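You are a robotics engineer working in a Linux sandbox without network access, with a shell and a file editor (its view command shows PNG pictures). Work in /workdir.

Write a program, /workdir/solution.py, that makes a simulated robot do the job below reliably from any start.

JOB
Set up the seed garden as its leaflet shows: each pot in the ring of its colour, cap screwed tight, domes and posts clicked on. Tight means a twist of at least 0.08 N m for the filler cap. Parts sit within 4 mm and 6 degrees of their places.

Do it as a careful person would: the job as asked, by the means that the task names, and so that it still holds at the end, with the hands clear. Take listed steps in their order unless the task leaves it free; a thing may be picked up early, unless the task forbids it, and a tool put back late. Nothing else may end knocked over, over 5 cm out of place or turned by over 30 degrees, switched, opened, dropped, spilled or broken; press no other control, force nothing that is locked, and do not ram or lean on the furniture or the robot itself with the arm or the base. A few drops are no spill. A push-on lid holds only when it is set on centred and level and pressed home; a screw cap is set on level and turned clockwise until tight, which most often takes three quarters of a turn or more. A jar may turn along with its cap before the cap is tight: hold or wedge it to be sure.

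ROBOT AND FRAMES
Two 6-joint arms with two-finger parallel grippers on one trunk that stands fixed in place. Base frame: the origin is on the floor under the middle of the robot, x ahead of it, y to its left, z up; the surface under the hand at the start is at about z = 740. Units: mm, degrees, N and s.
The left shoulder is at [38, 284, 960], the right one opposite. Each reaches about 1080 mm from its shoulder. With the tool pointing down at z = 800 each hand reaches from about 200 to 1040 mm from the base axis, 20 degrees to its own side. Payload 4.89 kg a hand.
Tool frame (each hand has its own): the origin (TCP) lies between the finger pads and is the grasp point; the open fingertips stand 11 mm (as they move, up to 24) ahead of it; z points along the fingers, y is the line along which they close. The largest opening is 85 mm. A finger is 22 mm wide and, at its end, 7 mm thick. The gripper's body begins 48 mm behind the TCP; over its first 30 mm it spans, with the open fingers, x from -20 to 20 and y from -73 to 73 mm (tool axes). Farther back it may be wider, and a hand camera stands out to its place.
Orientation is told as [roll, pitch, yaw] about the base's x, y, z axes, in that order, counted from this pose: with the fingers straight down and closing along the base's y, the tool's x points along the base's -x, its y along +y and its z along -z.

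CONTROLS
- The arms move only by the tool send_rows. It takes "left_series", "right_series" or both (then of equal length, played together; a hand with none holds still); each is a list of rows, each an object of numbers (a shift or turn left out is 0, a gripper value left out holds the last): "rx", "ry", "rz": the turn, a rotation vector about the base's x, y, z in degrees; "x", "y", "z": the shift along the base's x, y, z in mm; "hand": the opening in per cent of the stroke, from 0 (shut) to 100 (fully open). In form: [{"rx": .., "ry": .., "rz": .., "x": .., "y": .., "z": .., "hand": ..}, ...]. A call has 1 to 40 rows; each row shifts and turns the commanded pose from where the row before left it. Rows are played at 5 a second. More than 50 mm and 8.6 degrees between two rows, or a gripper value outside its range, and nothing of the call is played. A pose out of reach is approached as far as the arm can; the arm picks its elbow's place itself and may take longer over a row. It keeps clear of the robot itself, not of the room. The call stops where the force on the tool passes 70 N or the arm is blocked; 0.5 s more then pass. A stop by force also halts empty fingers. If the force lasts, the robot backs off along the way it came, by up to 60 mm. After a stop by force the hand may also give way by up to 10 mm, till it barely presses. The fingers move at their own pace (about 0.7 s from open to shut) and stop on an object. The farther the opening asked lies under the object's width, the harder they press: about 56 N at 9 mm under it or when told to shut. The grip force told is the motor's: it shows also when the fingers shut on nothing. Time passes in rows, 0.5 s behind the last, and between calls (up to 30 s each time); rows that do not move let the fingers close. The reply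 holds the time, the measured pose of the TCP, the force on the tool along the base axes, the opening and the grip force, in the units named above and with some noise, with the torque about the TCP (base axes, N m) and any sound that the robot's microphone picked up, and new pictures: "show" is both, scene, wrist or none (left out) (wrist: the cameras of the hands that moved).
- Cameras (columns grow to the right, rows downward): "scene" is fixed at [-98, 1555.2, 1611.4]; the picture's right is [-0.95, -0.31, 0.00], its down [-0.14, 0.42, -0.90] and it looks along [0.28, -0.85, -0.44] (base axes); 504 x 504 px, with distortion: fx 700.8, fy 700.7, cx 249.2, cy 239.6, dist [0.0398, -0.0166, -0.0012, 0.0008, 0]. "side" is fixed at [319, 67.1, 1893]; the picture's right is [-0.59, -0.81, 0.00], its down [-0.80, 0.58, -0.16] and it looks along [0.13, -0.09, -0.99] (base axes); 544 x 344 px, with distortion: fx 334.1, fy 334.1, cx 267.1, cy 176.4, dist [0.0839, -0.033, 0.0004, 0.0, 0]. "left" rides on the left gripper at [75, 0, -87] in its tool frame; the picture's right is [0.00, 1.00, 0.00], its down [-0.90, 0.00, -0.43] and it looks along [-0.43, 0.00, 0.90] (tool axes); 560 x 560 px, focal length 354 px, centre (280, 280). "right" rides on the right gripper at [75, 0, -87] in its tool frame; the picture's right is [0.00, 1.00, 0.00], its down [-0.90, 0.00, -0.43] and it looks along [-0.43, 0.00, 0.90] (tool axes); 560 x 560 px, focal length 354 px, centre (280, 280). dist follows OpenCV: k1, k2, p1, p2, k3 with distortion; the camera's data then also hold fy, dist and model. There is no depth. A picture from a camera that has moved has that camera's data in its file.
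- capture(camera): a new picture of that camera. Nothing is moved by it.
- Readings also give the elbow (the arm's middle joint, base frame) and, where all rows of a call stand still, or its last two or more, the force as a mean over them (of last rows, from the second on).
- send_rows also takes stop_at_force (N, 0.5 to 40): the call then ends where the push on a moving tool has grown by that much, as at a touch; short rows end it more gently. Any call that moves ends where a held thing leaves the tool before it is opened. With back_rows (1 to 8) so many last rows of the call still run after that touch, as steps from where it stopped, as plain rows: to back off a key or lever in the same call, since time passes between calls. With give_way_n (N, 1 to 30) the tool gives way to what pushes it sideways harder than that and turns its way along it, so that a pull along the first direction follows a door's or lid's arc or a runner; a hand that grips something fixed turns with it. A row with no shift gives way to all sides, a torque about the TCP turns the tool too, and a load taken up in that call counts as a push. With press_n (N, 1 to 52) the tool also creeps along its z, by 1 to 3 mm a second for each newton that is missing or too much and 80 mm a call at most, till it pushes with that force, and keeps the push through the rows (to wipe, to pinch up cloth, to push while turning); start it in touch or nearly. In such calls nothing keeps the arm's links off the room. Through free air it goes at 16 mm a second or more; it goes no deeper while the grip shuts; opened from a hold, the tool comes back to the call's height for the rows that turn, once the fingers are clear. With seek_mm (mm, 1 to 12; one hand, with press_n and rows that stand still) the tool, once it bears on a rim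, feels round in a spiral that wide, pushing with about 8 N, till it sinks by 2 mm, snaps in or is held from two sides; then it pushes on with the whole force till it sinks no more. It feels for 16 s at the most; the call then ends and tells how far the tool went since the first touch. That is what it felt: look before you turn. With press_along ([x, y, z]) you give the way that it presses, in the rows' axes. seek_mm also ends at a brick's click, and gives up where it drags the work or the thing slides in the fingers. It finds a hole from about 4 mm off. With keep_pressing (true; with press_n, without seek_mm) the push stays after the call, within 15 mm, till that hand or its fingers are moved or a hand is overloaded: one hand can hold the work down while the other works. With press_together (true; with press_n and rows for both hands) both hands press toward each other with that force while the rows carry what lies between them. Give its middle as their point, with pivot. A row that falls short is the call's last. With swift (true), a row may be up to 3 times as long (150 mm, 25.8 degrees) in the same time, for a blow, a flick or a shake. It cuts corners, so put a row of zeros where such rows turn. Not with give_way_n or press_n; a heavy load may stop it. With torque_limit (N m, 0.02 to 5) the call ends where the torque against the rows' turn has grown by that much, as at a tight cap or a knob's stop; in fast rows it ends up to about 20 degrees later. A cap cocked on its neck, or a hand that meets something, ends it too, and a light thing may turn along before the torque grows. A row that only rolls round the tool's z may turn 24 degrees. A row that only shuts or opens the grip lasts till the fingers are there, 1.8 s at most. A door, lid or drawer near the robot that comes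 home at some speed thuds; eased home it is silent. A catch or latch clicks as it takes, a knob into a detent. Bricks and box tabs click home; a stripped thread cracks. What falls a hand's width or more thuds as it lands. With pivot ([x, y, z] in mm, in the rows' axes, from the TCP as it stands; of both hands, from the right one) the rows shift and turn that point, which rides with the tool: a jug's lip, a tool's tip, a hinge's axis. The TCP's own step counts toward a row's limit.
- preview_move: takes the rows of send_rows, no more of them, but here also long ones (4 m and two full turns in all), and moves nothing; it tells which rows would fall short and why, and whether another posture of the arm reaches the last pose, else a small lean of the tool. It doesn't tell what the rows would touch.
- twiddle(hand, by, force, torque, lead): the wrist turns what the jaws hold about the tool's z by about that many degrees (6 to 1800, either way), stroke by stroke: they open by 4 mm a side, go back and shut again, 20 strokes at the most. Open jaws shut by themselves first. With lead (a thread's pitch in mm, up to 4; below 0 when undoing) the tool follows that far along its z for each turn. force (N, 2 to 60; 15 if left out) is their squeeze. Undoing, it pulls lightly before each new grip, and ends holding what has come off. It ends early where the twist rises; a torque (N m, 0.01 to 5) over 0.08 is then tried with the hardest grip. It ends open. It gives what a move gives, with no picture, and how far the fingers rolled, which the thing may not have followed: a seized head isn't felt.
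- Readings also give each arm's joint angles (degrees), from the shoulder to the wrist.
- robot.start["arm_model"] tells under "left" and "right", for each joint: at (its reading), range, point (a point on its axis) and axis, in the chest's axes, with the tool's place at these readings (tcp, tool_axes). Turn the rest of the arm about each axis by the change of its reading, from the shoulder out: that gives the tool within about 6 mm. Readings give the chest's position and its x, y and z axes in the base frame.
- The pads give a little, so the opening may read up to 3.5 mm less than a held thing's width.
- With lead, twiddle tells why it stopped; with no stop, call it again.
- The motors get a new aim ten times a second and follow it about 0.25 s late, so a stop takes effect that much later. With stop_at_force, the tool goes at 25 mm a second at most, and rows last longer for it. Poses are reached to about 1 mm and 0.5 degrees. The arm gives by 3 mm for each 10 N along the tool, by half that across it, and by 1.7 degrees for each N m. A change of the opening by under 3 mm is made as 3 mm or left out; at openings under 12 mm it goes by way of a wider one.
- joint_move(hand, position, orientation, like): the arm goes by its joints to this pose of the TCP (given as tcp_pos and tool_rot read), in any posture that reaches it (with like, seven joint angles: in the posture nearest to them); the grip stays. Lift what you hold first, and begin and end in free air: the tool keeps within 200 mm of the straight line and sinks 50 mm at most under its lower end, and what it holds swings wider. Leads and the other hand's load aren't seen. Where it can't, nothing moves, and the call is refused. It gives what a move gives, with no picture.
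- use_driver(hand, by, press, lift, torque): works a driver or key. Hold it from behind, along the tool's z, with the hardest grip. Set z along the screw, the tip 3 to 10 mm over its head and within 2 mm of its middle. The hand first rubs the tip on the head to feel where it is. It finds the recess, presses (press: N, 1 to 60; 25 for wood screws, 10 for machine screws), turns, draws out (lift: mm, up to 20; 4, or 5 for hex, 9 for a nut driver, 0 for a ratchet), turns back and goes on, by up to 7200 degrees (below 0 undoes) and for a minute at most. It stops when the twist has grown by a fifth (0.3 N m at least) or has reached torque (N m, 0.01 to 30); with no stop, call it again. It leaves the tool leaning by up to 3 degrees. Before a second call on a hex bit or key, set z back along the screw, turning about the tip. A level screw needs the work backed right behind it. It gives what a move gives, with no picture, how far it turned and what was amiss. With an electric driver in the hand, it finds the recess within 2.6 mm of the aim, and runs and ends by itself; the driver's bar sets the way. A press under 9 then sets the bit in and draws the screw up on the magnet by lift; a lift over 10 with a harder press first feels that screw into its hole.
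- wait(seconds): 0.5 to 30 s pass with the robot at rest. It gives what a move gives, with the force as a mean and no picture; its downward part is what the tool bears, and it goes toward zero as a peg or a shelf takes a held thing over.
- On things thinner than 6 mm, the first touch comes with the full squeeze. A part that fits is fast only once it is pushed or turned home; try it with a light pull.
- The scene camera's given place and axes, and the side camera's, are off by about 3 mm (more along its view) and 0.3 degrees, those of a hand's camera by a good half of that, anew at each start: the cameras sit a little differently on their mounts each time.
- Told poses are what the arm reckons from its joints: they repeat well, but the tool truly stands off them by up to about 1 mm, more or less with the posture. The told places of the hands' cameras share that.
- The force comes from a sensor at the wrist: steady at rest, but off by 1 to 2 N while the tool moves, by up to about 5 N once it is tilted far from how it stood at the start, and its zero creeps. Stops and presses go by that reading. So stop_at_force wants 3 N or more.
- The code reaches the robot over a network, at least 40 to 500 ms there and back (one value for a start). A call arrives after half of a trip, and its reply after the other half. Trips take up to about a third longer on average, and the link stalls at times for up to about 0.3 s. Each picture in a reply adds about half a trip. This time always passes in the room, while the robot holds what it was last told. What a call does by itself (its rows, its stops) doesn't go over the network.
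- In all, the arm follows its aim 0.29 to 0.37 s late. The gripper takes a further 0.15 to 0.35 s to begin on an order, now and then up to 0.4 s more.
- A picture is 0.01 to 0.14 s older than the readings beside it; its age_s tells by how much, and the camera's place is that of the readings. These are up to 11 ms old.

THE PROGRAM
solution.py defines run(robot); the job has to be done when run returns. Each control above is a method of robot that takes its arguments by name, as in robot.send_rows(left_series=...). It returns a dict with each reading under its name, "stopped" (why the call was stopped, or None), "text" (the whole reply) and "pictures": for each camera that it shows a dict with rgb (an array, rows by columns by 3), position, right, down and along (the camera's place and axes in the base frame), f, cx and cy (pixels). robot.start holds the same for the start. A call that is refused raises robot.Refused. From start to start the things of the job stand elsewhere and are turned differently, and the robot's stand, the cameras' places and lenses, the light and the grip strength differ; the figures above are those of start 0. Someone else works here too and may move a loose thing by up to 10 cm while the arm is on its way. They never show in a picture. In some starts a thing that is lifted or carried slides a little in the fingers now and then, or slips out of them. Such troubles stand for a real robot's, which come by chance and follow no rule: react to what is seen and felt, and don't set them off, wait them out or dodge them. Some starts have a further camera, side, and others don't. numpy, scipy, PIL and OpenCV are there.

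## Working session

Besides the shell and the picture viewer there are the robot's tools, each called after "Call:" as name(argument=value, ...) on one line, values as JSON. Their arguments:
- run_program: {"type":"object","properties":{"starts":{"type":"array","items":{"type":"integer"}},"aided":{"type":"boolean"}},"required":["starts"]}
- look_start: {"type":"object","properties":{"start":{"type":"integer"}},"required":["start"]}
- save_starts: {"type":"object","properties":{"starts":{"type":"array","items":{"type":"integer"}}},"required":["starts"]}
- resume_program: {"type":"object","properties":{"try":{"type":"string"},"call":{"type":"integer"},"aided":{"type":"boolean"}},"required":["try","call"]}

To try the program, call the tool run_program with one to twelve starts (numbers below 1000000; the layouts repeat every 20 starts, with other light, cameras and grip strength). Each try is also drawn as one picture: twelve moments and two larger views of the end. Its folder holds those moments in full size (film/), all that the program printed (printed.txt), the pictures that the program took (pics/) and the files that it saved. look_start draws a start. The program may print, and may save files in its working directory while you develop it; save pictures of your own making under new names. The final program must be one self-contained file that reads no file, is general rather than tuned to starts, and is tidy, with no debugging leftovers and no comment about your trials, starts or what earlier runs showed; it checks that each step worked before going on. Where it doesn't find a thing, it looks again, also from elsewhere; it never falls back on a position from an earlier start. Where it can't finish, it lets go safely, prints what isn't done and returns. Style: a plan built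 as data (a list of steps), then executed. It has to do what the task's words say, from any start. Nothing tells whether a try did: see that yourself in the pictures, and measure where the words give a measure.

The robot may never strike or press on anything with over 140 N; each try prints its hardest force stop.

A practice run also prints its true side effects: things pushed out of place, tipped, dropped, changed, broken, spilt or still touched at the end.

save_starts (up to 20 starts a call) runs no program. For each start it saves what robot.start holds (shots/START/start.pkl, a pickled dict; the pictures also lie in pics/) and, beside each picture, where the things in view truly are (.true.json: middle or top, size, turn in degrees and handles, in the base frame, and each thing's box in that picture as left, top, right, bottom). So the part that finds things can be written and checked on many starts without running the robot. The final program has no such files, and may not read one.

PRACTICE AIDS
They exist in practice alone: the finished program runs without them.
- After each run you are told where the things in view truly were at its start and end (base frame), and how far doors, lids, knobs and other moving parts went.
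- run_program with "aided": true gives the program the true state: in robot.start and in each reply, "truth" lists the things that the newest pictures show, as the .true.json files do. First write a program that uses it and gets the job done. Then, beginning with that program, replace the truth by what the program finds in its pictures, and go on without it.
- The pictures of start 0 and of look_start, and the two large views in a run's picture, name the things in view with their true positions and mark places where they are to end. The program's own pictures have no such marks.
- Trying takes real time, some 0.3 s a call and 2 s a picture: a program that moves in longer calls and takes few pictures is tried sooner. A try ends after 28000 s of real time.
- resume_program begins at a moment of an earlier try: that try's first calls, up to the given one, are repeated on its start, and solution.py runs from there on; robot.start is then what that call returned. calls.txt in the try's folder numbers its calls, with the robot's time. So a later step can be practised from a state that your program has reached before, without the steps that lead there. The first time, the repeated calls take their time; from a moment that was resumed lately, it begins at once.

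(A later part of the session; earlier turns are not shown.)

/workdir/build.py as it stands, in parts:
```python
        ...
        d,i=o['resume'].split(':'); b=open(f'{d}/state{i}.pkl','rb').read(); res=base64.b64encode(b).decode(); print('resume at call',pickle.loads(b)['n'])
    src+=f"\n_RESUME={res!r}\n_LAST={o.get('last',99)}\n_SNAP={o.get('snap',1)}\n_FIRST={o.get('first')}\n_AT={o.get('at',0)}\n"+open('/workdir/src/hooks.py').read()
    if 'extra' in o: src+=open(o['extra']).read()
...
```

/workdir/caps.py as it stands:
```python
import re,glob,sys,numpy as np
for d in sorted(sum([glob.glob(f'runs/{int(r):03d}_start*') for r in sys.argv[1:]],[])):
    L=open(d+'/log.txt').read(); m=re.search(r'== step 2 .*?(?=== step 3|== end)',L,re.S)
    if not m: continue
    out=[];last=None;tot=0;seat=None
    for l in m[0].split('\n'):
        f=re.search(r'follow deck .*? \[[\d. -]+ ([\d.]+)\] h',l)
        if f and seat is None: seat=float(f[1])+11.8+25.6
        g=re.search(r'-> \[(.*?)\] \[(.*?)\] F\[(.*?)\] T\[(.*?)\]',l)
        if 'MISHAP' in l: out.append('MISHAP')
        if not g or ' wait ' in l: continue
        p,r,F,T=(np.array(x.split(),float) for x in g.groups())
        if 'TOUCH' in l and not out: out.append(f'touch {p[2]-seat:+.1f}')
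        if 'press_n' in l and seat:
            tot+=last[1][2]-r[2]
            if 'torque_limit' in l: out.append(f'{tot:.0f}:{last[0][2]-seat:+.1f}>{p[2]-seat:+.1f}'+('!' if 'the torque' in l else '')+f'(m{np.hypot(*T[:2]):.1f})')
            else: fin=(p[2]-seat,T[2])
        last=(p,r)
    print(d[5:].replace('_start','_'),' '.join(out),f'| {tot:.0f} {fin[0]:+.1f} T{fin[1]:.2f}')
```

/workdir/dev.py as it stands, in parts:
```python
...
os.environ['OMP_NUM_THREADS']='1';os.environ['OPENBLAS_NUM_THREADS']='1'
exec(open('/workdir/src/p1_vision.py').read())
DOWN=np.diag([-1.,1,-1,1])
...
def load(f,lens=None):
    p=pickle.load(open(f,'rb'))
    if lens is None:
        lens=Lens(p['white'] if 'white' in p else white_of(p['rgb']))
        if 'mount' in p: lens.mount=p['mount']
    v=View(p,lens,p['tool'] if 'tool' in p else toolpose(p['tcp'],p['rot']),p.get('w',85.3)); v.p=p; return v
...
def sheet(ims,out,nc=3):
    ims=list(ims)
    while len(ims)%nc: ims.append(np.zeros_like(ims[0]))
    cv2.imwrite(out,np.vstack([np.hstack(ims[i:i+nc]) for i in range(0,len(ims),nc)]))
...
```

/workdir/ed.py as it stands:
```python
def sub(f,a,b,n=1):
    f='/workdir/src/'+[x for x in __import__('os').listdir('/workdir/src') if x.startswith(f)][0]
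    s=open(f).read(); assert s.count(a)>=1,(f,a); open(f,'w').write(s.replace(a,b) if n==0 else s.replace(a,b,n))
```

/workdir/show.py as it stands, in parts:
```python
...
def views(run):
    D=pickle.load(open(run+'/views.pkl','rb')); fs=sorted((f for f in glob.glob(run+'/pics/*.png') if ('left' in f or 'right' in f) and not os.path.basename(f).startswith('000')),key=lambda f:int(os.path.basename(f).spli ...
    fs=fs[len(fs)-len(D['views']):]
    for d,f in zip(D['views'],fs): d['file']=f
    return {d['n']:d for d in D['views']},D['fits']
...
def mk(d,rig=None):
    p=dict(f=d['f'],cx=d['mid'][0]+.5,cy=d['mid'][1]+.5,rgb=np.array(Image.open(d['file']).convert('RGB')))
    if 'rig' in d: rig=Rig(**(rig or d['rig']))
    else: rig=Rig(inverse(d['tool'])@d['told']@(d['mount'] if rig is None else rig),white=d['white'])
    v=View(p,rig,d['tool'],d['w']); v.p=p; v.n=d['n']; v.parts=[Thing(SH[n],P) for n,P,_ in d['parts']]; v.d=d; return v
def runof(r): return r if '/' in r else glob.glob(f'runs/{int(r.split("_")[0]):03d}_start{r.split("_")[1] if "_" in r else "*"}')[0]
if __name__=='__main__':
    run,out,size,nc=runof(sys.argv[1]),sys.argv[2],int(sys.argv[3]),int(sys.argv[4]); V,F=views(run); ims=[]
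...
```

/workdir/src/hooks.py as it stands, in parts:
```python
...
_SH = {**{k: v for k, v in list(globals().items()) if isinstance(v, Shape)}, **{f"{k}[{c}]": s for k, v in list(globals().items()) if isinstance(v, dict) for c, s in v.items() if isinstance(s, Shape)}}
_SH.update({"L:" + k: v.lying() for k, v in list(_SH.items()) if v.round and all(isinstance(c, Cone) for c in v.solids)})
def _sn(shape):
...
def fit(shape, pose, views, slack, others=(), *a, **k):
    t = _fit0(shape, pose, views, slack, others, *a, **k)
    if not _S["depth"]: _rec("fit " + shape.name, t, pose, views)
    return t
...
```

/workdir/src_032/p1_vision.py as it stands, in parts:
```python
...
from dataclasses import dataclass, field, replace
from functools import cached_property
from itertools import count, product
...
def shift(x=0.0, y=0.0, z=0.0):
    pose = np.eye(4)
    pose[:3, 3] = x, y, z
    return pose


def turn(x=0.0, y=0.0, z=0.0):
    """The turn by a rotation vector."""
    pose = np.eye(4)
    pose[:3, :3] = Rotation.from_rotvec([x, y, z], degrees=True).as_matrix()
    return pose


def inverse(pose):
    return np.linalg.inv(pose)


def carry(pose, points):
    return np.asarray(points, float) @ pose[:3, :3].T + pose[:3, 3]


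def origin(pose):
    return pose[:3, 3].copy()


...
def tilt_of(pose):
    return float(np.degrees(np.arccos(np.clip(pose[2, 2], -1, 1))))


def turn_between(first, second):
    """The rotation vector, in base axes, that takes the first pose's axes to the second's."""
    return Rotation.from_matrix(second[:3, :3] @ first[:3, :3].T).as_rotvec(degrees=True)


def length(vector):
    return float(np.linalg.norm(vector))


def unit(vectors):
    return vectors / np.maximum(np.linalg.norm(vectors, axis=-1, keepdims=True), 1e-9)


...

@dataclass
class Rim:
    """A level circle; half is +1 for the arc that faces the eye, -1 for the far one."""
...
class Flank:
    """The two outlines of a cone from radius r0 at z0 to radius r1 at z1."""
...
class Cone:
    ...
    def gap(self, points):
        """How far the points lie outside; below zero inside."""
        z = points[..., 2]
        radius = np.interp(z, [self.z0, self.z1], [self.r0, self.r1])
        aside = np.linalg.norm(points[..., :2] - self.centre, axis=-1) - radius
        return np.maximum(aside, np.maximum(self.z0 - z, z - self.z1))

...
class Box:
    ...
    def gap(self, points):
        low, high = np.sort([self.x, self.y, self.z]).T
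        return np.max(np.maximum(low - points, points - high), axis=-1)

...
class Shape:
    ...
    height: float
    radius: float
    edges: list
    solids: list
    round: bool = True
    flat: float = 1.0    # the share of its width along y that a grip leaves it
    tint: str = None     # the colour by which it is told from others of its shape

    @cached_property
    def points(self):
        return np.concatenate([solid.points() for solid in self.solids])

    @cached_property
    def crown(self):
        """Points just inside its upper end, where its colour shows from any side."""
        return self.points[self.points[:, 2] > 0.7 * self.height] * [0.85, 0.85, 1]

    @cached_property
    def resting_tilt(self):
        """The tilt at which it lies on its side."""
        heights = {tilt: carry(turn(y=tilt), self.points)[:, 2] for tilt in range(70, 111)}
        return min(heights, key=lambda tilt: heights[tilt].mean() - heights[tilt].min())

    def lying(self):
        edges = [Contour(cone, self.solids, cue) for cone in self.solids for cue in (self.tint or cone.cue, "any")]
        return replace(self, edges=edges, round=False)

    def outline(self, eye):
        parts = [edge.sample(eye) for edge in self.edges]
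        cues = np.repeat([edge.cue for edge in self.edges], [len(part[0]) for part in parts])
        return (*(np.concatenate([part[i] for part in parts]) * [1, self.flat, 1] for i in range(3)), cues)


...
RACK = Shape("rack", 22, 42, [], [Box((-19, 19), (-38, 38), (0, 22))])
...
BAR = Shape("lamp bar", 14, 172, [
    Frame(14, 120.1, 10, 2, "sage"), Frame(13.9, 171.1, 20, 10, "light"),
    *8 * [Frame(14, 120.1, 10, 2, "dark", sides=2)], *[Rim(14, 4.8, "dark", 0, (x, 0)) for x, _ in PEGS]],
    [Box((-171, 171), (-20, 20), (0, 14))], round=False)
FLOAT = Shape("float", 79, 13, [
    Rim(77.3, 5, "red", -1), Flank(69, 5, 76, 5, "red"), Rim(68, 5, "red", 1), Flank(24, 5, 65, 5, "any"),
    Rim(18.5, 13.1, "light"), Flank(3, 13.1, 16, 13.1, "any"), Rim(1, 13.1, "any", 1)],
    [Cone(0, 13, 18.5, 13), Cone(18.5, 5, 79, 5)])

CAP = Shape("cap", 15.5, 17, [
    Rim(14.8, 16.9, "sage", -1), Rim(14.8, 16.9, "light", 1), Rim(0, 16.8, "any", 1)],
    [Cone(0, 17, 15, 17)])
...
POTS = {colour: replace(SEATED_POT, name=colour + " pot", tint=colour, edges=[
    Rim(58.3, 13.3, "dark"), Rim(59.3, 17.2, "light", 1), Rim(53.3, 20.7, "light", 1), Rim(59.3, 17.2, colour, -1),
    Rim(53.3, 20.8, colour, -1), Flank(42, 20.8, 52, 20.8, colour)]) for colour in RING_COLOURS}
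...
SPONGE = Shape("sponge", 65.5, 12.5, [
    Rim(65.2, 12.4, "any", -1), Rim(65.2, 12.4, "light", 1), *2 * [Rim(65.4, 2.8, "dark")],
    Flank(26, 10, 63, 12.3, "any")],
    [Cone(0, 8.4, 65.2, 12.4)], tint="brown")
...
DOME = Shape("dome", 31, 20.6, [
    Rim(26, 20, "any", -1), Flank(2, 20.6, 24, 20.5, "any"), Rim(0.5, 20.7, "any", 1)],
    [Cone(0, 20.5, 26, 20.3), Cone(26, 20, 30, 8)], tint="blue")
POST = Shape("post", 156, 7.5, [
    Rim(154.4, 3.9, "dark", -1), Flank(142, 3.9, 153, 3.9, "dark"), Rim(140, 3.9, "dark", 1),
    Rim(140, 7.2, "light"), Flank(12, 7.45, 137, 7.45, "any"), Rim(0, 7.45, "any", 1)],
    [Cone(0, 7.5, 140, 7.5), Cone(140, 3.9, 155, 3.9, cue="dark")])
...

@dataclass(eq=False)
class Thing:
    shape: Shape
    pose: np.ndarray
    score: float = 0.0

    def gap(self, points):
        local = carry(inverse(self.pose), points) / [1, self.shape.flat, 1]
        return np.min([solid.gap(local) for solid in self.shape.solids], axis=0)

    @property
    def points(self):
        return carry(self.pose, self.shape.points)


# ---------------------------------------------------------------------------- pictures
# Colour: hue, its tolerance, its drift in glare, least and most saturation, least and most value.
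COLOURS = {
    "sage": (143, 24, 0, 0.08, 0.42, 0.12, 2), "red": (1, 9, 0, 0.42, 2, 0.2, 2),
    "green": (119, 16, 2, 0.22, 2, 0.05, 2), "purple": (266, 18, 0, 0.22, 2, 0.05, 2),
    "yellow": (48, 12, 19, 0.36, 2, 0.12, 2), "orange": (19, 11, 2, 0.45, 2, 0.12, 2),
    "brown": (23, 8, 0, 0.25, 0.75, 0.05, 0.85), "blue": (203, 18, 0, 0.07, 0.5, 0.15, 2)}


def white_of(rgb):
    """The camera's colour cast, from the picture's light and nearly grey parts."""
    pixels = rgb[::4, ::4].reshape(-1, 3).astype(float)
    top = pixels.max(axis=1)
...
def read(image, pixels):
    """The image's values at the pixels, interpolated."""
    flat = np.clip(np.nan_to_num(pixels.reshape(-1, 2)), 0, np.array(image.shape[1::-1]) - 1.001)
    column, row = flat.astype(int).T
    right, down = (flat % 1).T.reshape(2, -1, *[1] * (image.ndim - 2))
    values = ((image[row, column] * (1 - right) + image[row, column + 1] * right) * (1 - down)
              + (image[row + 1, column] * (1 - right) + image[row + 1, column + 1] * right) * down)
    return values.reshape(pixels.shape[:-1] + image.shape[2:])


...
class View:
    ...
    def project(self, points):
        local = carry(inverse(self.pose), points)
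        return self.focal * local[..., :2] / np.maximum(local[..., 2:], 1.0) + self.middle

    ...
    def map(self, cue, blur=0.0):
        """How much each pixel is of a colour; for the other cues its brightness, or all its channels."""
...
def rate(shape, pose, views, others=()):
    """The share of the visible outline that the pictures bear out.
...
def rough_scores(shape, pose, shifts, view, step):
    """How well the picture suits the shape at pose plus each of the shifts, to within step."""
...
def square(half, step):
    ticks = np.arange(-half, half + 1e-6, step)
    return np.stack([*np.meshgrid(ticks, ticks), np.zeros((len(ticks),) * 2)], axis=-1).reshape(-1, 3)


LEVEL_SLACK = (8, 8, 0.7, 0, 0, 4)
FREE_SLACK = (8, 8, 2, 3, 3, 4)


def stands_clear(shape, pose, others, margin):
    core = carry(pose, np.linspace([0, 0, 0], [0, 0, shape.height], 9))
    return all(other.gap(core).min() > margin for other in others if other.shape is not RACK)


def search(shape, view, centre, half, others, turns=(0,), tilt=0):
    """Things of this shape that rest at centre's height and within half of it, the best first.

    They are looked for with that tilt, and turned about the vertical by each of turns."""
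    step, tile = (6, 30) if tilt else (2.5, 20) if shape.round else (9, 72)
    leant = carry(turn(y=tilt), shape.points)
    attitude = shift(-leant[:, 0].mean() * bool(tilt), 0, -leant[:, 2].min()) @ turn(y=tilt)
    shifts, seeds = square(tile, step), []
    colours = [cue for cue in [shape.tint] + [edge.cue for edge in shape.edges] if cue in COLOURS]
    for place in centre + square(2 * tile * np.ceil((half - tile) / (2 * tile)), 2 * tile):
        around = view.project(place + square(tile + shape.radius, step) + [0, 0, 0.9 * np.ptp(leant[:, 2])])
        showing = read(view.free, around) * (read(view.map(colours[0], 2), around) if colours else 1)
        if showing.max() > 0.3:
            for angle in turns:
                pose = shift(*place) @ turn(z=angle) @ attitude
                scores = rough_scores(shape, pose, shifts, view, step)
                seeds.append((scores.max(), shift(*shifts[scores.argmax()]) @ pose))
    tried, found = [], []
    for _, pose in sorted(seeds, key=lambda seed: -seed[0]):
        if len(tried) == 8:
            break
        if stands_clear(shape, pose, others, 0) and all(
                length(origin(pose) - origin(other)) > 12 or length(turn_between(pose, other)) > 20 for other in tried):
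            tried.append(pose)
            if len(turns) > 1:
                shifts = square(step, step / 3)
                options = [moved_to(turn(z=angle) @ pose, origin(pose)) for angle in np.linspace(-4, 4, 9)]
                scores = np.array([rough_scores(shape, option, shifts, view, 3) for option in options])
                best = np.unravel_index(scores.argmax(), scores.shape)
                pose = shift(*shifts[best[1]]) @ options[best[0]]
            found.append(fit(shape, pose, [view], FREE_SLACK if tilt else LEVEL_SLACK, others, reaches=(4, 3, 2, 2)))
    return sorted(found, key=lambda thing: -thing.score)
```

Call:
run_program(starts=[4,12,3,16,9], aided=true)

```text
start 4: the program ran to its end; ended at 855 s after 461 calls; force stops 0; side effects: none; picture: runs/034_start4/film.png
truly, at the start (base frame, mm): garden tank middle [514.0, 44.0, 787.0], turned -89.0 degrees; level float middle [567.0, 273.0, 790.0], turned -89.0 degrees; grow deck middle [450.0, 388.0, 765.0], turned 1.0 degrees; green net pot middle [495.0, -191.0, 780.0], turned -89.0 degrees; seed sponge middle [344.0, -263.0, 783.0], turned -89.0 degrees; purple net pot middle [343.0, -193.0, 780.0], turned -89.0 degrees; seed sponge middle [420.0, -262.0, 783.0], turned -89.0 degrees; yellow net pot middle [571.0, -190.0, 780.0], turned -89.0 degrees; seed sponge middle [496.0, -261.0, 783.0], turned -89.0 degrees; orange net pot middle [419.0, -192.0, 780.0], turned -89.0 degrees; seed sponge middle [572.0, -260.0, 783.0], turned -89.0 degrees; lamp bar middle [364.0, 42.0, 757.0], turned -89.0 degrees; filler cap middle [347.0, 270.0, 758.0], turned -89.0 degrees; sprouting dome middle [344.0, -333.0, 765.0], turned -89.0 degrees; sprouting dome middle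 [420.0, -332.0, 765.0], turned -89.0 degrees; sprouting dome middle [496.0, -331.0, 765.0], turned -89.0 degrees
truly, at the end (base frame, mm): garden tank middle [514.0, 44.0, 787.0], turned -89.0 degrees; level float middle [634.0, 129.0, 754.0], turned -100.0 degrees; grow deck middle [514.0, 42.0, 833.0], turned -89.0 degrees; green net pot middle [492.0, 141.0, 817.0], turned -87.0 degrees; seed sponge middle [344.0, -263.0, 783.0], turned -89.0 degrees; purple net pot middle [344.0, -193.0, 780.0], turned -103.0 degrees; seed sponge middle [518.0, -154.0, 772.0], turned -147.0 degrees; yellow net pot middle [495.0, 9.0, 817.0], turned -82.0 degrees; seed sponge middle [522.0, -9.0, 862.0], turned -88.0 degrees; orange net pot middle [426.0, -105.0, 767.0], turned 59.0 degrees; seed sponge middle [495.0, 10.0, 823.0], turned -89.0 degrees; lamp bar middle [364.0, 42.0, 757.0], turned -89.0 degrees; filler cap middle [346.0, 270.0, 758.0], turned -88.0 degrees; sprouting dome middle [345.0, -333.0, 765.0], turned -92.0 degrees; sprouting dome middle [421.0, -333.0, 765.0], turned -91.0 degrees; sprouting dome middle [504.0, -334.0, 765.0], turned 103.0 degrees
The seed garden is set up.

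start 12: the program ran to its end; ended at 1097 s after 527 calls; force stops 0; side effects: none; picture: runs/034_start12/film.png
truly, at the start (base frame, mm): garden tank middle [726.0, 69.0, 787.0], turned -92.0 degrees; level float middle [788.0, 295.0, 790.0], turned -92.0 degrees; grow deck middle [676.0, 415.0, 765.0], turned -2.0 degrees; green net pot middle [697.0, -165.0, 780.0], turned -92.0 degrees; seed sponge middle [543.0, -231.0, 783.0], turned -92.0 degrees; purple net pot middle [545.0, -161.0, 780.0], turned -92.0 degrees; seed sponge middle [619.0, -233.0, 783.0], turned -92.0 degrees; yellow net pot middle [773.0, -168.0, 780.0], turned -92.0 degrees; seed sponge middle [695.0, -235.0, 783.0], turned -92.0 degrees; orange net pot middle [621.0, -163.0, 780.0], turned -92.0 degrees; seed sponge middle [771.0, -238.0, 783.0], turned -92.0 degrees; lamp bar middle [576.0, 73.0, 757.0], turned -92.0 degrees; filler cap middle [568.0, 302.0, 758.0], turned -92.0 degrees; sprouting dome middle [541.0, -301.0, 765.0], turned -92.0 degrees; sprouting dome middle [617.0, -303.0, 765.0], turned -92.0 degrees; sprouting dome middle [693.0, -305.0, 765.0], turned -92.0 degrees
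truly, at the end (base frame, mm): garden tank middle [726.0, 69.0, 787.0], turned -92.0 degrees; level float middle [834.0, 100.0, 756.0], turned -155.0 degrees; grow deck middle [726.0, 68.0, 833.0], turned -92.0 degrees; green net pot middle [710.0, 167.0, 817.0], turned -93.0 degrees; seed sponge middle [643.0, -42.0, 783.0], turned -71.0 degrees; purple net pot middle [619.0, -104.0, 767.0], turned -12.0 degrees; seed sponge middle [693.0, -29.0, 839.0], turned 134.0 degrees; yellow net pot middle [705.0, 36.0, 817.0], turned -94.0 degrees; seed sponge middle [701.0, -208.0, 783.0], turned -95.0 degrees; orange net pot middle [620.0, -163.0, 780.0], turned -93.0 degrees; seed sponge middle [705.0, 37.0, 823.0], turned -94.0 degrees; lamp bar middle [577.0, 71.0, 757.0], turned -91.0 degrees; filler cap middle [567.0, 301.0, 758.0], turned -94.0 degrees; sprouting dome middle [584.0, -266.0, 772.0], turned 7.0 degrees; sprouting dome middle [620.0, -306.0, 765.0], turned -94.0 degrees; sprouting dome middle [714.0, -67.0, 844.0], turned -91.0 degrees
The seed garden is set up.

start 3: the program ran to its end; ended at 880 s after 466 calls; force stops 0; side effects: none; picture: runs/034_start3/film.png
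truly, at the start (base frame, mm): garden tank middle [520.0, 144.0, 787.0], turned -87.0 degrees; level float middle [564.0, 374.0, 790.0], turned -87.0 degrees; grow deck middle [444.0, 486.0, 765.0], turned 3.0 degrees; green net pot middle [508.0, -92.0, 780.0], turned -87.0 degrees; seed sponge middle [359.0, -168.0, 783.0], turned -87.0 degrees; purple net pot middle [356.0, -99.0, 780.0], turned -87.0 degrees; seed sponge middle [435.0, -165.0, 783.0], turned -87.0 degrees; yellow net pot middle [584.0, -88.0, 780.0], turned -87.0 degrees; seed sponge middle [511.0, -162.0, 783.0], turned -87.0 degrees; orange net pot middle [432.0, -95.0, 780.0], turned -87.0 degrees; seed sponge middle [587.0, -158.0, 783.0], turned -87.0 degrees; lamp bar middle [370.0, 137.0, 757.0], turned -87.0 degrees; filler cap middle [345.0, 364.0, 758.0], turned -87.0 degrees; sprouting dome middle [363.0, -238.0, 765.0], turned -87.0 degrees; sprouting dome middle [438.0, -235.0, 765.0], turned -87.0 degrees; sprouting dome middle [514.0, -232.0, 765.0], turned -87.0 degrees
truly, at the end (base frame, mm): garden tank middle [520.0, 144.0, 787.0], turned -87.0 degrees; level float middle [572.0, 306.0, 790.0], turned -72.0 degrees; grow deck middle [520.0, 144.0, 833.0], turned -88.0 degrees; green net pot middle [496.0, 243.0, 817.0], turned -85.0 degrees; seed sponge middle [350.0, -203.0, 771.0], turned -21.0 degrees; purple net pot middle [405.0, 6.0, 767.0], turned -38.0 degrees; seed sponge middle [501.0, -75.0, 781.0], turned 60.0 degrees; yellow net pot middle [502.0, 111.0, 817.0], turned -85.0 degrees; seed sponge middle [516.0, 18.0, 862.0], turned -83.0 degrees; orange net pot middle [445.0, -20.0, 767.0], turned -82.0 degrees; seed sponge middle [501.0, 110.0, 823.0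], turned -83.0 degrees; lamp bar middle [381.0, 95.0, 768.0], turned -97.0 degrees; filler cap middle [448.0, 357.0, 758.0], turned -92.0 degrees; sprouting dome middle [443.0, -106.0, 783.0], turned -83.0 degrees; sprouting dome middle [495.0, -202.0, 771.0], turned 164.0 degrees; sprouting dome middle [519.0, -238.0, 765.0], turned -91.0 degrees
The seed garden is set up.

start 16: the program ran to its end; ended at 971 s after 530 calls; force stops 0; side effects: none; picture: runs/034_start16/film.png
truly, at the start (base frame, mm): garden tank middle [471.0, 50.0, 787.0], turned -91.0 degrees; level float middle [531.0, 276.0, 790.0], turned -91.0 degrees; grow deck middle [419.0, 396.0, 765.0], turned -1.0 degrees; green net pot middle [444.0, -185.0, 780.0], turned -91.0 degrees; seed sponge middle [290.0, -251.0, 783.0], turned -91.0 degrees; purple net pot middle [292.0, -181.0, 780.0], turned -91.0 degrees; seed sponge middle [366.0, -253.0, 783.0], turned -91.0 degrees; yellow net pot middle [519.0, -187.0, 780.0], turned -91.0 degrees; seed sponge middle [442.0, -255.0, 783.0], turned -91.0 degrees; orange net pot middle [368.0, -183.0, 780.0], turned -91.0 degrees; seed sponge middle [518.0, -257.0, 783.0], turned -91.0 degrees; lamp bar middle [321.0, 53.0, 757.0], turned -91.0 degrees; filler cap middle [311.0, 281.0, 758.0], turned -91.0 degrees; sprouting dome middle [288.0, -321.0, 765.0], turned -91.0 degrees; sprouting dome middle [364.0, -323.0, 765.0], turned -91.0 degrees; sprouting dome middle [440.0, -325.0, 765.0], turned -91.0 degrees
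truly, at the end (base frame, mm): garden tank middle [471.0, 50.0, 787.0], turned -91.0 degrees; level float middle [534.0, 240.0, 790.0], turned -76.0 degrees; grow deck middle [471.0, 49.0, 833.0], turned -91.0 degrees; green net pot middle [453.0, 149.0, 817.0], turned -92.0 degrees; seed sponge middle [393.0, -48.0, 760.0], turned -24.0 degrees; purple net pot middle [296.0, -176.0, 782.0], turned -114.0 degrees; seed sponge middle [450.0, 17.0, 823.0], turned -95.0 degrees; yellow net pot middle [451.0, 16.0, 817.0], turned -92.0 degrees; seed sponge middle [516.0, -146.0, 761.0], turned 82.0 degrees; orange net pot middle [368.0, -184.0, 780.0], turned -97.0 degrees; seed sponge middle [500.0, -58.0, 862.0], turned -93.0 degrees; lamp bar middle [334.0, 55.0, 757.0], turned -91.0 degrees; filler cap middle [313.0, 282.0, 758.0], turned -93.0 degrees; sprouting dome middle [359.0, -145.0, 772.0], turned -33.0 degrees; sprouting dome middle [421.0, -143.0, 772.0], turned -39.0 degrees; sprouting dome middle [440.0, -325.0, 765.0], turned -89.0 degrees
The seed garden is set up.

start 9: the program ran to its end; ended at 977 s after 464 calls; force stops 0; side effects: none; picture: runs/034_start9/film.png
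truly, at the start (base frame, mm): garden tank middle [534.0, 143.0, 787.0], turned -91.0 degrees; level float middle [592.0, 371.0, 790.0], turned -91.0 degrees; grow deck middle [478.0, 489.0, 765.0], turned -1.0 degrees; green net pot middle [510.0, -92.0, 780.0], turned -91.0 degrees; seed sponge middle [357.0, -160.0, 783.0], turned -91.0 degrees; purple net pot middle [358.0, -90.0, 780.0], turned -91.0 degrees; seed sponge middle [433.0, -161.0, 783.0], turned -91.0 degrees; yellow net pot middle [586.0, -92.0, 780.0], turned -91.0 degrees; seed sponge middle [509.0, -162.0, 783.0], turned -91.0 degrees; orange net pot middle [434.0, -91.0, 780.0], turned -91.0 degrees; seed sponge middle [585.0, -162.0, 783.0], turned -91.0 degrees; lamp bar middle [384.0, 145.0, 757.0], turned -91.0 degrees; filler cap middle [372.0, 373.0, 758.0], turned -91.0 degrees; sprouting dome middle [356.0, -230.0, 765.0], turned -91.0 degrees; sprouting dome middle [432.0, -231.0, 765.0], turned -91.0 degrees; sprouting dome middle [508.0, -232.0, 765.0], turned -91.0 degrees
truly, at the end (base frame, mm): garden tank middle [534.0, 143.0, 787.0], turned -91.0 degrees; level float middle [609.0, 209.0, 790.0], turned -135.0 degrees; grow deck middle [534.0, 142.0, 833.0], turned -91.0 degrees; green net pot middle [517.0, 242.0, 817.0], turned -100.0 degrees; seed sponge middle [514.0, 110.0, 823.0], turned -89.0 degrees; purple net pot middle [276.0, 10.0, 757.0], turned 28.0 degrees; seed sponge middle [512.0, -76.0, 780.0], turned 121.0 degrees; yellow net pot middle [515.0, 109.0, 817.0], turned -92.0 degrees; seed sponge middle [512.0, -120.0, 782.0], turned -84.0 degrees; orange net pot middle [445.0, -17.0, 767.0], turned 1.0 degrees; seed sponge middle [674.0, -2.0, 751.0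], turned 158.0 degrees; lamp bar middle [423.0, 207.0, 763.0], turned -93.0 degrees; filler cap middle [532.0, 186.0, 837.0], turned -107.0 degrees; sprouting dome middle [355.0, -230.0, 765.0], turned -88.0 degrees; sprouting dome middle [480.0, -39.0, 771.0], turned 25.0 degrees; sprouting dome middle [515.0, -252.0, 765.0], turned 104.0 degrees
The seed garden is set up.
```

```bash
cd /workdir; cat > falls.py <<'E'
from show import *
KEY=lambda nm:{"float":"float","cap":"cap","lamp":"bar"}.get(nm.split()[0], nm.replace(" pot"," net pot") if "pot" in nm else nm.split()[0])
def cases(runs='runs/034_*'):
    out=[]
    for r in sorted(glob.glob(runs)):
        V,_=views(r); seen=[]
        for f in pickle.load(open(r+'/falls.pkl','rb')):
            d=V[f['views'][0]]; key=KEY(f['name']); known=[origin(P) for n,P,nm in d['parts'] if nm.split()[:1]==f['name'].split()[:1] and nm!=f['name']]
            T=[t for n in f['views'] for t in (V[n]['truth'] or []) if key in t['name']]
            T=[t for t in T if all(length((np.array(t['centre'])-k)[:2])>5 for k in known)]
            old=[t for t in T if any(k==key and length(np.array(t['centre'])-c)<5 for k,c in seen)]; new=[t for t in T if t not in old]
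            t=min(new,key=lambda t:length(np.array(t['centre'])-f['centre'])) if new else None
            if t: seen.append((key,np.array(t['centre'])))
            out.append(dict(f,run=r,truth=t,old=old,V=[V[n] for n in f['views']]))
    return out
if __name__=='__main__':
    C=cases(); pickle.dump(C,open('cases.pkl','wb'))
    for i,c in enumerate(C):
        t=c['truth']; print(i,c['run'][14:],c['name'][:8],'r',c['row'],'?' if not t else f"d{(np.array(t['centre'])-c['centre'])[:2].round().astype(int)} z{t['centre'][2]:.0f} t{t['tilt']}",end=' | ')
E
python3 falls.py; python3 caps.py 34 2>&1 | tail -3
```

```text
0 12 float r 14 d[ 29 -33] z756 t108 | 1 12 cap r 9 d[-55  67] z758 t0 | 2 12 orange p r 5 d[-20 -23] z780 t0 | 3 12 purple p r 15 d[-116 -180] z767 t80 | 4 12 sponge 1 r 8 d[-17 -76] z783 t0 | 5 12 sponge 3 r 15 d[-35 -68] z783 t0 | 6 12 sponge 4 r 14 d[ -2 -52] z839 t86 | 7 12 dome 1 r 14 ? | 8 12 dome 2 r 12 d[ -60 -137] z771 t98 | 9 12 dome 4 r 17 d[ -4 -83] z844 t0 | 10 12 post 1 r 9 ? | 11 12 post 2 r 9 ? | 12 12 lamp bar r 5 d[ 2 -3] z757 t0 | 13 16 float r 10 d[-7 71] z790 t0 | 14 16 cap r 6 d[3 1] z758 t0 | 15 16 orange p r 5 d[-19 -24] z780 t0 | 16 16 purple p r 6 d[-28 -38] z782 t25 | 17 16 sponge 1 r 12 d[ 29 -97] z761 t85 | 18 16 sponge 3 r 13 d[-19  -3] z760 t86 | 19 16 sponge 4 r 16 d[  9 -92] z862 t0 | 20 16 dome 1 r 6 ? | 21 16 dome 2 r 17 d[-103 -118] z772 t112 | 22 16 dome 3 r 8 d[ -8 -86] z765 t0 | 23 16 dome 4 r 14 d[  8 -45] z772 t137 | 24 16 post 1 r 11 ? | 25 16 post 2 r 7 ? | 26 16 lamp bar r 9 d[-74 -29] z757 t0 | 27 3 float r 11 d[-14  68] z790 t0 | 28 3 cap r 11 d[ 17 106] z758 t0 | 29 3 orange p r 10 d[-97 -66] z767 t80 | 30 3 purple p r 15 d[-115 -141] z774 t103 | 31 3 sponge 1 r 12 d[ -39 -121] z781 t113 | 32 3 sponge 3 r 9 d[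 -63 -141] z772 t108 | 33 3 sponge 4 r 15 d[ -2 -81] z862 t0 | 34 3 dome 1 r 13 d[-42 -56] z783 t0 | 35 3 dome 2 r 17 ? | 36 3 dome 3 r 6 d[  0 -29] z765 t0 | 37 3 dome 4 r 11 d[  27 -133] z771 t145 | 38 3 post 1 r 12 ? | 39 3 post 2 r 6 ? | 40 3 lamp bar r 11 d[-55  30] z768 t40 | 41 4 float r 16 d[50 23] z754 t88 | 42 4 cap r 7 d[-16  24] z758 t0 | 43 4 orange p r 10 d[-106  -38] z767 t80 | 44 4 purple p r 5 d[-15 -21] z780 t0 | 45 4 sponge 1 r 12 d[-14 -98] z772 t61 | 46 4 sponge 3 r 17 d[ -7 -85] z862 t0 | 47 4 sponge 4 r 5 d[1 0] z783 t0 | 48 4 dome 1 r 9 ? | 49 4 dome 2 r 6 d[-10 -25] z765 t0 | 50 4 dome 3 r 10 d[  -5 -148] z765 t180 | 51 4 dome 4 r 5 d[ 1 -1] z765 t0 | 52 4 post 1 r 13 ? | 53 4 post 2 r 7 ? | 54 9 float r 17 d[1 0] z790 t0 | 55 9 cap r 18 d[-29  64] z837 t0 | 56 9 orange p r 8 d[-66 -15] z767 t80 | 57 9 purple p r 11 d[-199  -52] z757 t80 | 58 9 sponge 1 r 12 d[ -38 -119] z780 t108 | 59 9 sponge 3 r 14 d[115 -93] z751 t86 | 60 9 sponge 4 r 10 d[ -6 -74] z782 t32 | 61 9 dome 1 r 8 d[-49 -66] z765 t0 | 62 9 dome 2 r 14 ? | 63 9 dome 3 r 9 d[   0 -136] z765 t180 | 64 9 dome 4 r 14 d[-10 -55] z771 t98 | 65 9 post 1 r 15 ? | 66 9 post 2 r 7 ? | 67 9 lamp bar r 14 d[-155  -11] z763 t2 |     print(d[5:].replace('_start','_'),' '.join(out),f'| {tot:.0f} {fin[0]:+.1f} T{fin[1]:.2f}')
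                                                                   ^^^
NameError: name 'fin' is not defined. Did you mean: 'bin'?
```

```bash
cd /workdir && cat > fv.py <<'E'
from show import *
C=pickle.load(open('cases.pkl','rb')); ims=[]
for a in sys.argv[3:]:
    i,k=map(int,a.split(':')); c=C[i]; v=mk(c['V'][k]); im=v.p['rgb'][::-1,::-1,::-1][170:].copy(); s=int(sys.argv[1])
    im=cv2.resize(im,(s,s*390//560),interpolation=cv2.INTER_AREA); cv2.putText(im,f"{i} {c['name']}",(4,14),0,0.5,(0,255,255),1,cv2.LINE_AA); ims.append(im)
sheet(ims,'t.png',int(sys.argv[2]))
E
python3 fv.py 400 4 10:0 11:0 24:0 25:0 38:0 39:0 52:0 53:0 65:0 66:0 50:0 37:0 21:0 31:0 45:0 0:0
```

```text
(no output)
```

View /workdir/t.png

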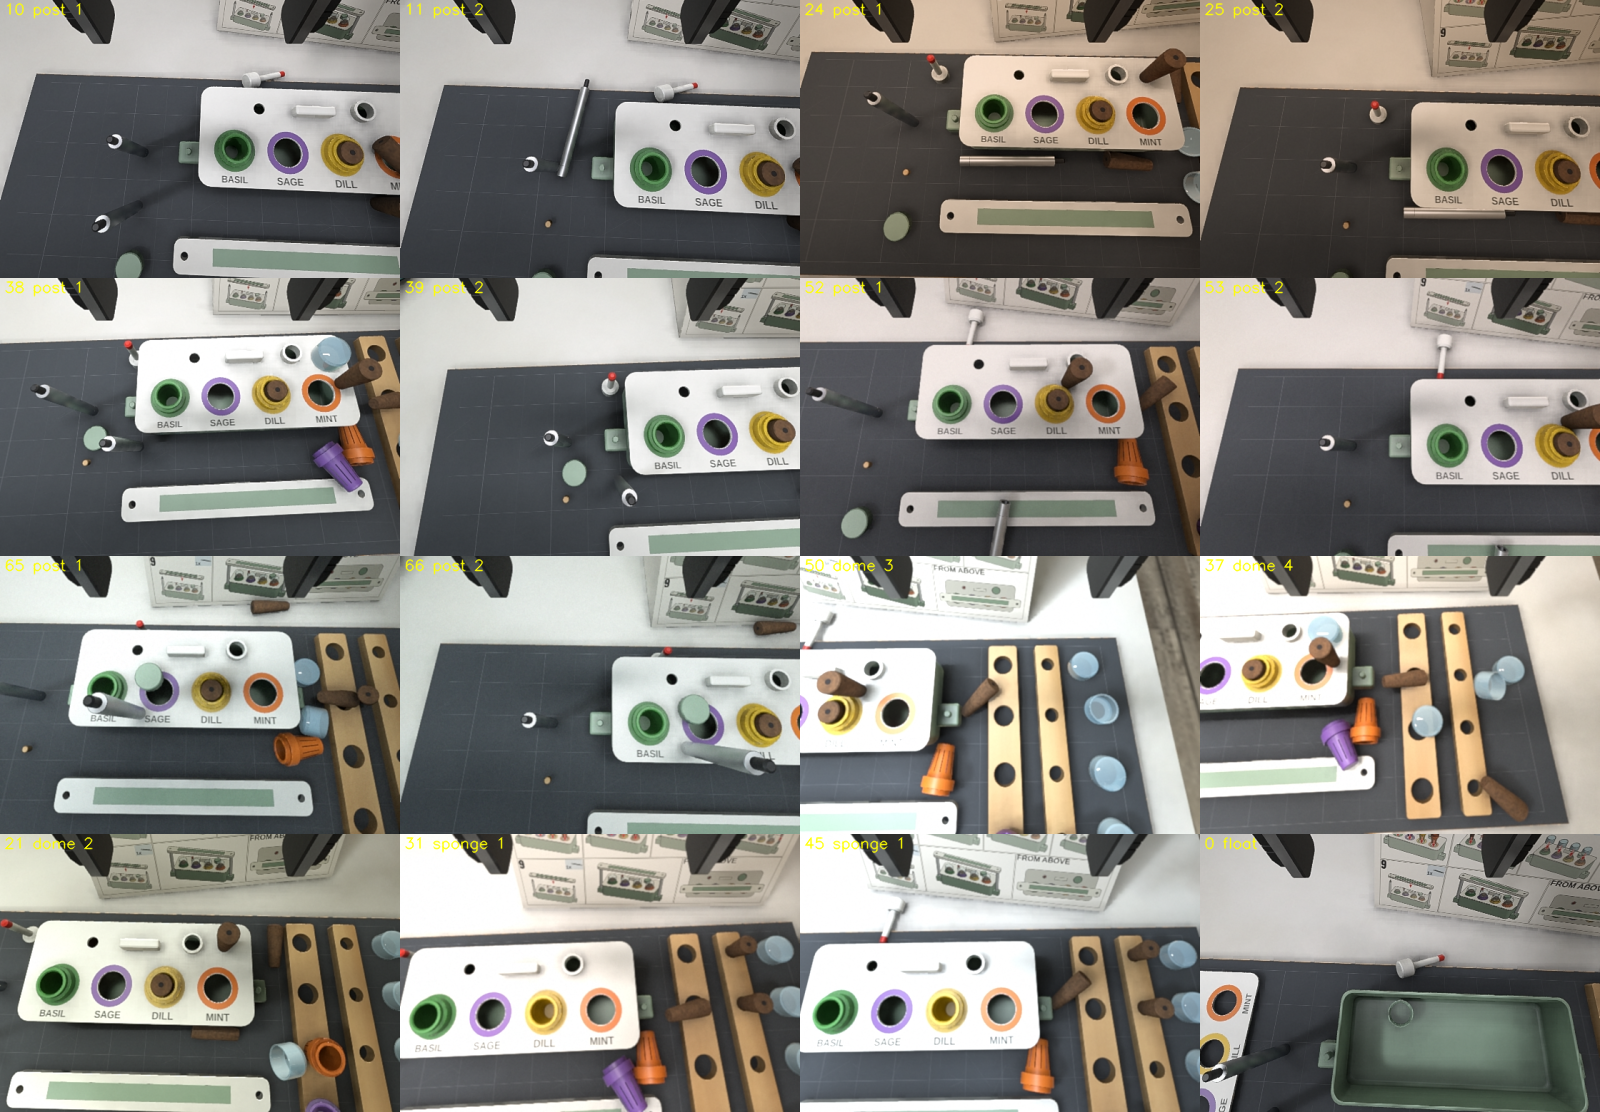

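```bash
cd /workdir
cat > /tmp/e.py <<'E'
from ed import sub
sub('p1','from functools import cached_property','from functools import cache, cached_property')
s=open('src/p1_vision.py').read()
a=s.index('@dataclass\nclass Contour'); b=s.index('@dataclass\nclass Box')
s=s[:a]+'''@dataclass(eq=False)
class Contour:
    """One cone's share in the silhouette of a stack of them, from whichever side it is seen."""
    cone: Cone
    stack: list
    cue: str

    def sample(self, eye):
        x, y, z = eye - [0, 0, (self.cone.z0 + self.cone.z1) / 2]
        axes = turn(z=np.degrees(np.arctan2(y, x)))[:3, :3].T
        return [part @ axes for part in self.seen_from(3 * round(np.degrees(np.arctan2(np.hypot(x, y), z)) / 3))]

    @cache
    def seen_from(self, angle):
        cone = self.cone
        eye = carry(turn(y=angle), [0, 0, 400]) + [0, 0, (cone.z0 + cone.z1) / 2]
        parts = [Flank(cone.z0, cone.r0, cone.z1, cone.r1, self.cue).sample(eye)]
        for z, radius, face in ((cone.z0, cone.r0, -1), (cone.z1, cone.r1, 1)):
            points, tangents, outs = Rim(z, radius, self.cue).sample(eye)
            parts.append((points, tangents, 0.3 * outs + [0, 0, face]))
        points, tangents, outs = map(np.concatenate, zip(*parts))
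        rays = (points + 0.4 * outs)[:, None] + np.arange(-60, 61, 2)[:, None] * unit(eye - points)[:, None]
        grazing = np.min([other.gap(rays) for other in self.stack], axis=(0, 2)) > 0
        return points[grazing], tangents[grazing], outs[grazing]


'''+s[b:]
a=s.index('    def lying(self)'); b=s.index('    def outline(self, eye)')
s=s[:a]+'''    @cached_property
    def toppled(self):
        """The shape as it is looked for when it lies or leans."""
        return replace(self, edges=[Contour(cone, self.solids, cue)
                                    for cone in self.solids for cue in (self.tint or cone.cue, "any")])

'''+s[b:]
a=s.index('    flat = np.clip(np.nan_to_num(pixels.reshape'); b=s.index('@dataclass(eq=False)\nclass Rig')
s=s[:a]+'''    form = pixels.shape[:-1] + image.shape[2:]
    if not pixels.size:
        return np.zeros(form)
    grid = np.clip(np.nan_to_num(pixels), -1, 9999).astype(np.float32).reshape(len(pixels), -1, 2)
    return cv2.remap(image, grid, None, cv2.INTER_LINEAR, borderMode=cv2.BORDER_REPLICATE).reshape(form)


'''+s[b:]
a=s.index('LEVEL_SLACK = ')
s=s[:a]+'''LEVEL_SLACK = (8, 8, 0.7, 0, 0, 4)


def stands_clear(shape, pose, others, margin):
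    core = carry(pose, np.linspace([0, 0, 0], [0, 0, shape.height], 9))
    return all(other.gap(core).min() > margin for other in others if other.shape is not RACK)


def distinct(shape, seeds, others, most):
    """The best poses among (score, pose) pairs that differ from each other and lie in no other thing."""
    chosen = []
    for _, pose in sorted(seeds, key=lambda seed: -seed[0]):
        if len(chosen) < most and stands_clear(shape, pose, others, 0) and all(
                length(origin(pose) - origin(other)) > 12 or length(turn_between(pose, other)) > 20 for other in chosen):
            chosen.append(pose)
    return chosen


def search(shape, view, centre, half, others, turns=(0,)):
    """Upright things of this shape that stand at centre's height and within half of it, the best first."""
    step, tile = (2.5, 20) if shape.round else (9, 72)
    shifts, seeds, found = square(tile, step), [], []
    colours = [cue for cue in [shape.tint] + [edge.cue for edge in shape.edges] if cue in COLOURS]
    for place in centre + square(2 * tile * np.ceil((half - tile) / (2 * tile)), 2 * tile):
        around = view.project(place + square(tile + shape.radius, step) + [0, 0, 0.9 * shape.height])
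        showing = read(view.free, around) * (read(view.map(colours[0], 2), around) if colours else 1)
        for angle in turns if showing.max() > 0.3 else ():
            pose = shift(*place) @ turn(z=angle)
            scores = rough_scores(shape, pose, shifts, view, step)
            seeds.append((scores.max(), shift(*shifts[scores.argmax()]) @ pose))
    for pose in distinct(shape, seeds, others, 8):
        if len(turns) > 1:
            pose = sharpen(shape, [pose @ turn(z=angle) for angle in range(-4, 5)], square(step, 3), [view])
        found.append(fit(shape, pose, [view], LEVEL_SLACK, others, reaches=(4, 3, 2, 2)))
    return sorted(found, key=lambda thing: -thing.score)


def sharpen(shape, poses, shifts, views):
    """The one of these poses, with the one of these shifts, that suits the pictures best."""
    scores = np.array([sum(rough_scores(shape, pose, shifts, view, 3) for view in views) for pose in poses])
    pose, best = np.unravel_index(scores.argmax(), scores.shape)
    return shift(*shifts[best]) @ poses[pose]


def joint_scores(shape, attitude, places, views):
    """How well the pictures together suit the shape with its middle at each of the places.

    Each picture is scored on one level plane, and that is looked up along its rays to the places."""
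    step, tile, centre = 5, 22, places.mean(axis=0)
    tiles = int(np.ceil((np.ptp(places[:, 0]) + 60) / (step * tile)))
    shifts, scores = square(step * (tile - 1) / 2, step), []
    for view in views:
        plane = np.array([rough_scores(shape, shift(*centre + middle) @ attitude, shifts, view, step)
                          for middle in square(step * tile * (tiles - 1) / 2, step * tile)], np.float32)
        plane = plane.reshape(tiles, tiles, tile, tile).swapaxes(1, 2).reshape(tiles * tile, -1)
        eye = origin(view.pose) - centre
        hits = eye + (places - centre - eye) * eye[2] / (eye[2] - (places - centre)[:, 2:])
        scores.append(read(plane, (hits[:, :2] / step + (len(plane) - 1) / 2).reshape(len(set(places[:, 2])), -1, 2)))
    return (np.sum(scores, axis=0) - 0.5 * np.min(scores, axis=0)).ravel()


def locate(shape, views, centre, half, others):
    """Things of this shape at any height and in any attitude, from three pictures; the best first."""
    middle = shift(z=shape.height / 2)
    places = np.concatenate([centre + square(half, 4) + [0, 0, z] for z in np.arange(-6, 92 + shape.height / 2, 6)])
    for other in others:
        if other.shape is not RACK:
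            places = places
    step, seeds, found = np.degrees(16 / max(shape.height, 2 * shape.radius)), [], []
    for tilt in np.linspace(0, 180, round(180 / step) + 1) if shape.round else (0,):
        girth = 360 * np.sin(np.radians(tilt)) if shape.round else 360
        for angle in np.linspace(0, 360, int(girth / step) + 1, endpoint=False):
            attitude = turn(z=angle) @ turn(y=tilt) @ turn(z=-angle * shape.round) @ inverse(middle)
            scores = joint_scores(shape.toppled if tilt > 35 else shape, attitude, places, views)
            for _ in range(3 if tilt else 8):
                best = places[scores.argmax()]
                seeds.append((scores.max() + 0.2 * (not tilt), shift(*best) @ attitude))
                scores[np.abs(places - best).max(axis=1) < 25] = 0
    shifts = np.array(list(product(range(-4, 5, 2), repeat=3)))
    for pose in distinct(shape, seeds, others, 16):
        look = shape.toppled if tilt_of(pose) > 35 else shape
        leans = list(product((-step / 3, 0, step / 3), repeat=2)) if tilt_of(pose) > 1 else [(0, 0)]
        pose = sharpen(look, [pose @ middle @ turn(*lean) @ inverse(middle) for lean in leans], shifts, views)
        swing = 4 if tilt_of(pose) > 1 or not shape.round else 0
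        pose = fit(look, pose, views, (4, 4, 4, swing, swing, swing), others, pose @ middle, (4, 3, 2, 2)).pose
        scores = sorted(rate(look, pose, [view], others) for view in views)
        if stands_clear(shape, pose, others, 2):
            found.append(Thing(look, pose, np.average(scores, weights=(1, 3, 2)) - 0.01 * swing))
    return sorted(found, key=lambda thing: -thing.score)
'''
open('src/p1_vision.py','w').write(s)
sub('p1','''    [Cone(0, 13, 18.5, 13), Cone(18.5, 5, 79, 5)])''','''    [Cone(0, 13, 18.5, 13), Cone(18.5, 5, 68, 5), Cone(68, 5, 79, 5, cue="red")])''')
for f in ('src/hooks.py','show.py'):
    s=open(f).read(); open(f,'w').write(s.replace('v.lying()','v.toppled'))
E
PYTHONPATH=. python3 /tmp/e.py; nproc
cat > tl.py <<'E'
from show import *
from multiprocessing import Pool
cv2.setNumThreads(1)
C=pickle.load(open('cases.pkl','rb'))
def shape_of(nm): return POTS[nm.split()[0]] if 'pot' in nm else dict(float=FLOAT,cap=CAP,post=POST,sponge=SPONGE,dome=DOME,lamp=BAR)[nm.split()[0]]
def setup(i):
    c=C[i]; V=[mk(d) for d in c['V']]; oth=[t for t in V[0].parts if t.pose[0,3]<2000]; return c,V,oth,shape_of(c['name'])
def one(i):
    c,V,oth,sh=setup(i); t0=time.time(); t=c['truth']
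    cen=np.r_[c['centre'][:2],750.5]
    if t: cen[:2]=(cen[:2]+t['centre'][:2])/2
    F=locate(sh,V,cen,140,oth)
    T=[x for x in [t]+c['old'] if x]; txt=f"{i} {c['name'][:8]} "+(f"z{t['centre'][2]:.0f} t{t['tilt']}" if t else '?')+':'; hit=False
    for k,f in enumerate(F):
        m=carry(f.pose,[0,0,sh.height/2]); e=min(T,key=lambda x:length(m-x['centre'])) if T else None; d=length(m-e['centre']) if e else 99
        ok=e and d<8 and abs(tilt_of(f.pose)-e['tilt'])<15
        if k<2 or ok and not hit: txt+=f" [{k}]{f.score:.2f} t{tilt_of(f.pose):.0f} "+(('OK' if ok else 'near')+f"{d:.0f}"+('' if e is t else 'o') if d<20 else f"x z{m[2]:.0f}")
        hit|=bool(ok)
    return txt+f' {time.time()-t0:.0f}s',[(f.shape is not sh,f.pose,f.score) for f in F]
if __name__=='__main__':
    I=[int(a) for a in sys.argv[1:]] or range(len(C)); R=Pool(4).map(one,I,1); print('\n'.join(r[0] for r in R))
    old=pickle.load(open('found.pkl','rb')) if os.path.exists('found.pkl') else {}
    old.update({i:r[1] for i,r in zip(I,R)}); pickle.dump(old,open('found.pkl','wb'))
E
time python3 tl.py 0 3 6 8
```

```text
2
0 float z756 t108: [0]0.79 t111 OK1 [1]0.79 t110 OK1 244s
3 purple p z767 t80: [0]0.87 t78 OK2 [1]0.65 t175 near17 178s
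6 sponge 4 z839 t86: [0]0.93 t0 OK2o [1]0.89 t3 OK1o 175s
8 dome 2 z771 t98: [0]0.54 t0 x z769 [1]0.00 t0 x z794 79s
real	4m4.968s
user	6m58.952s
sys	0m0.417s
```

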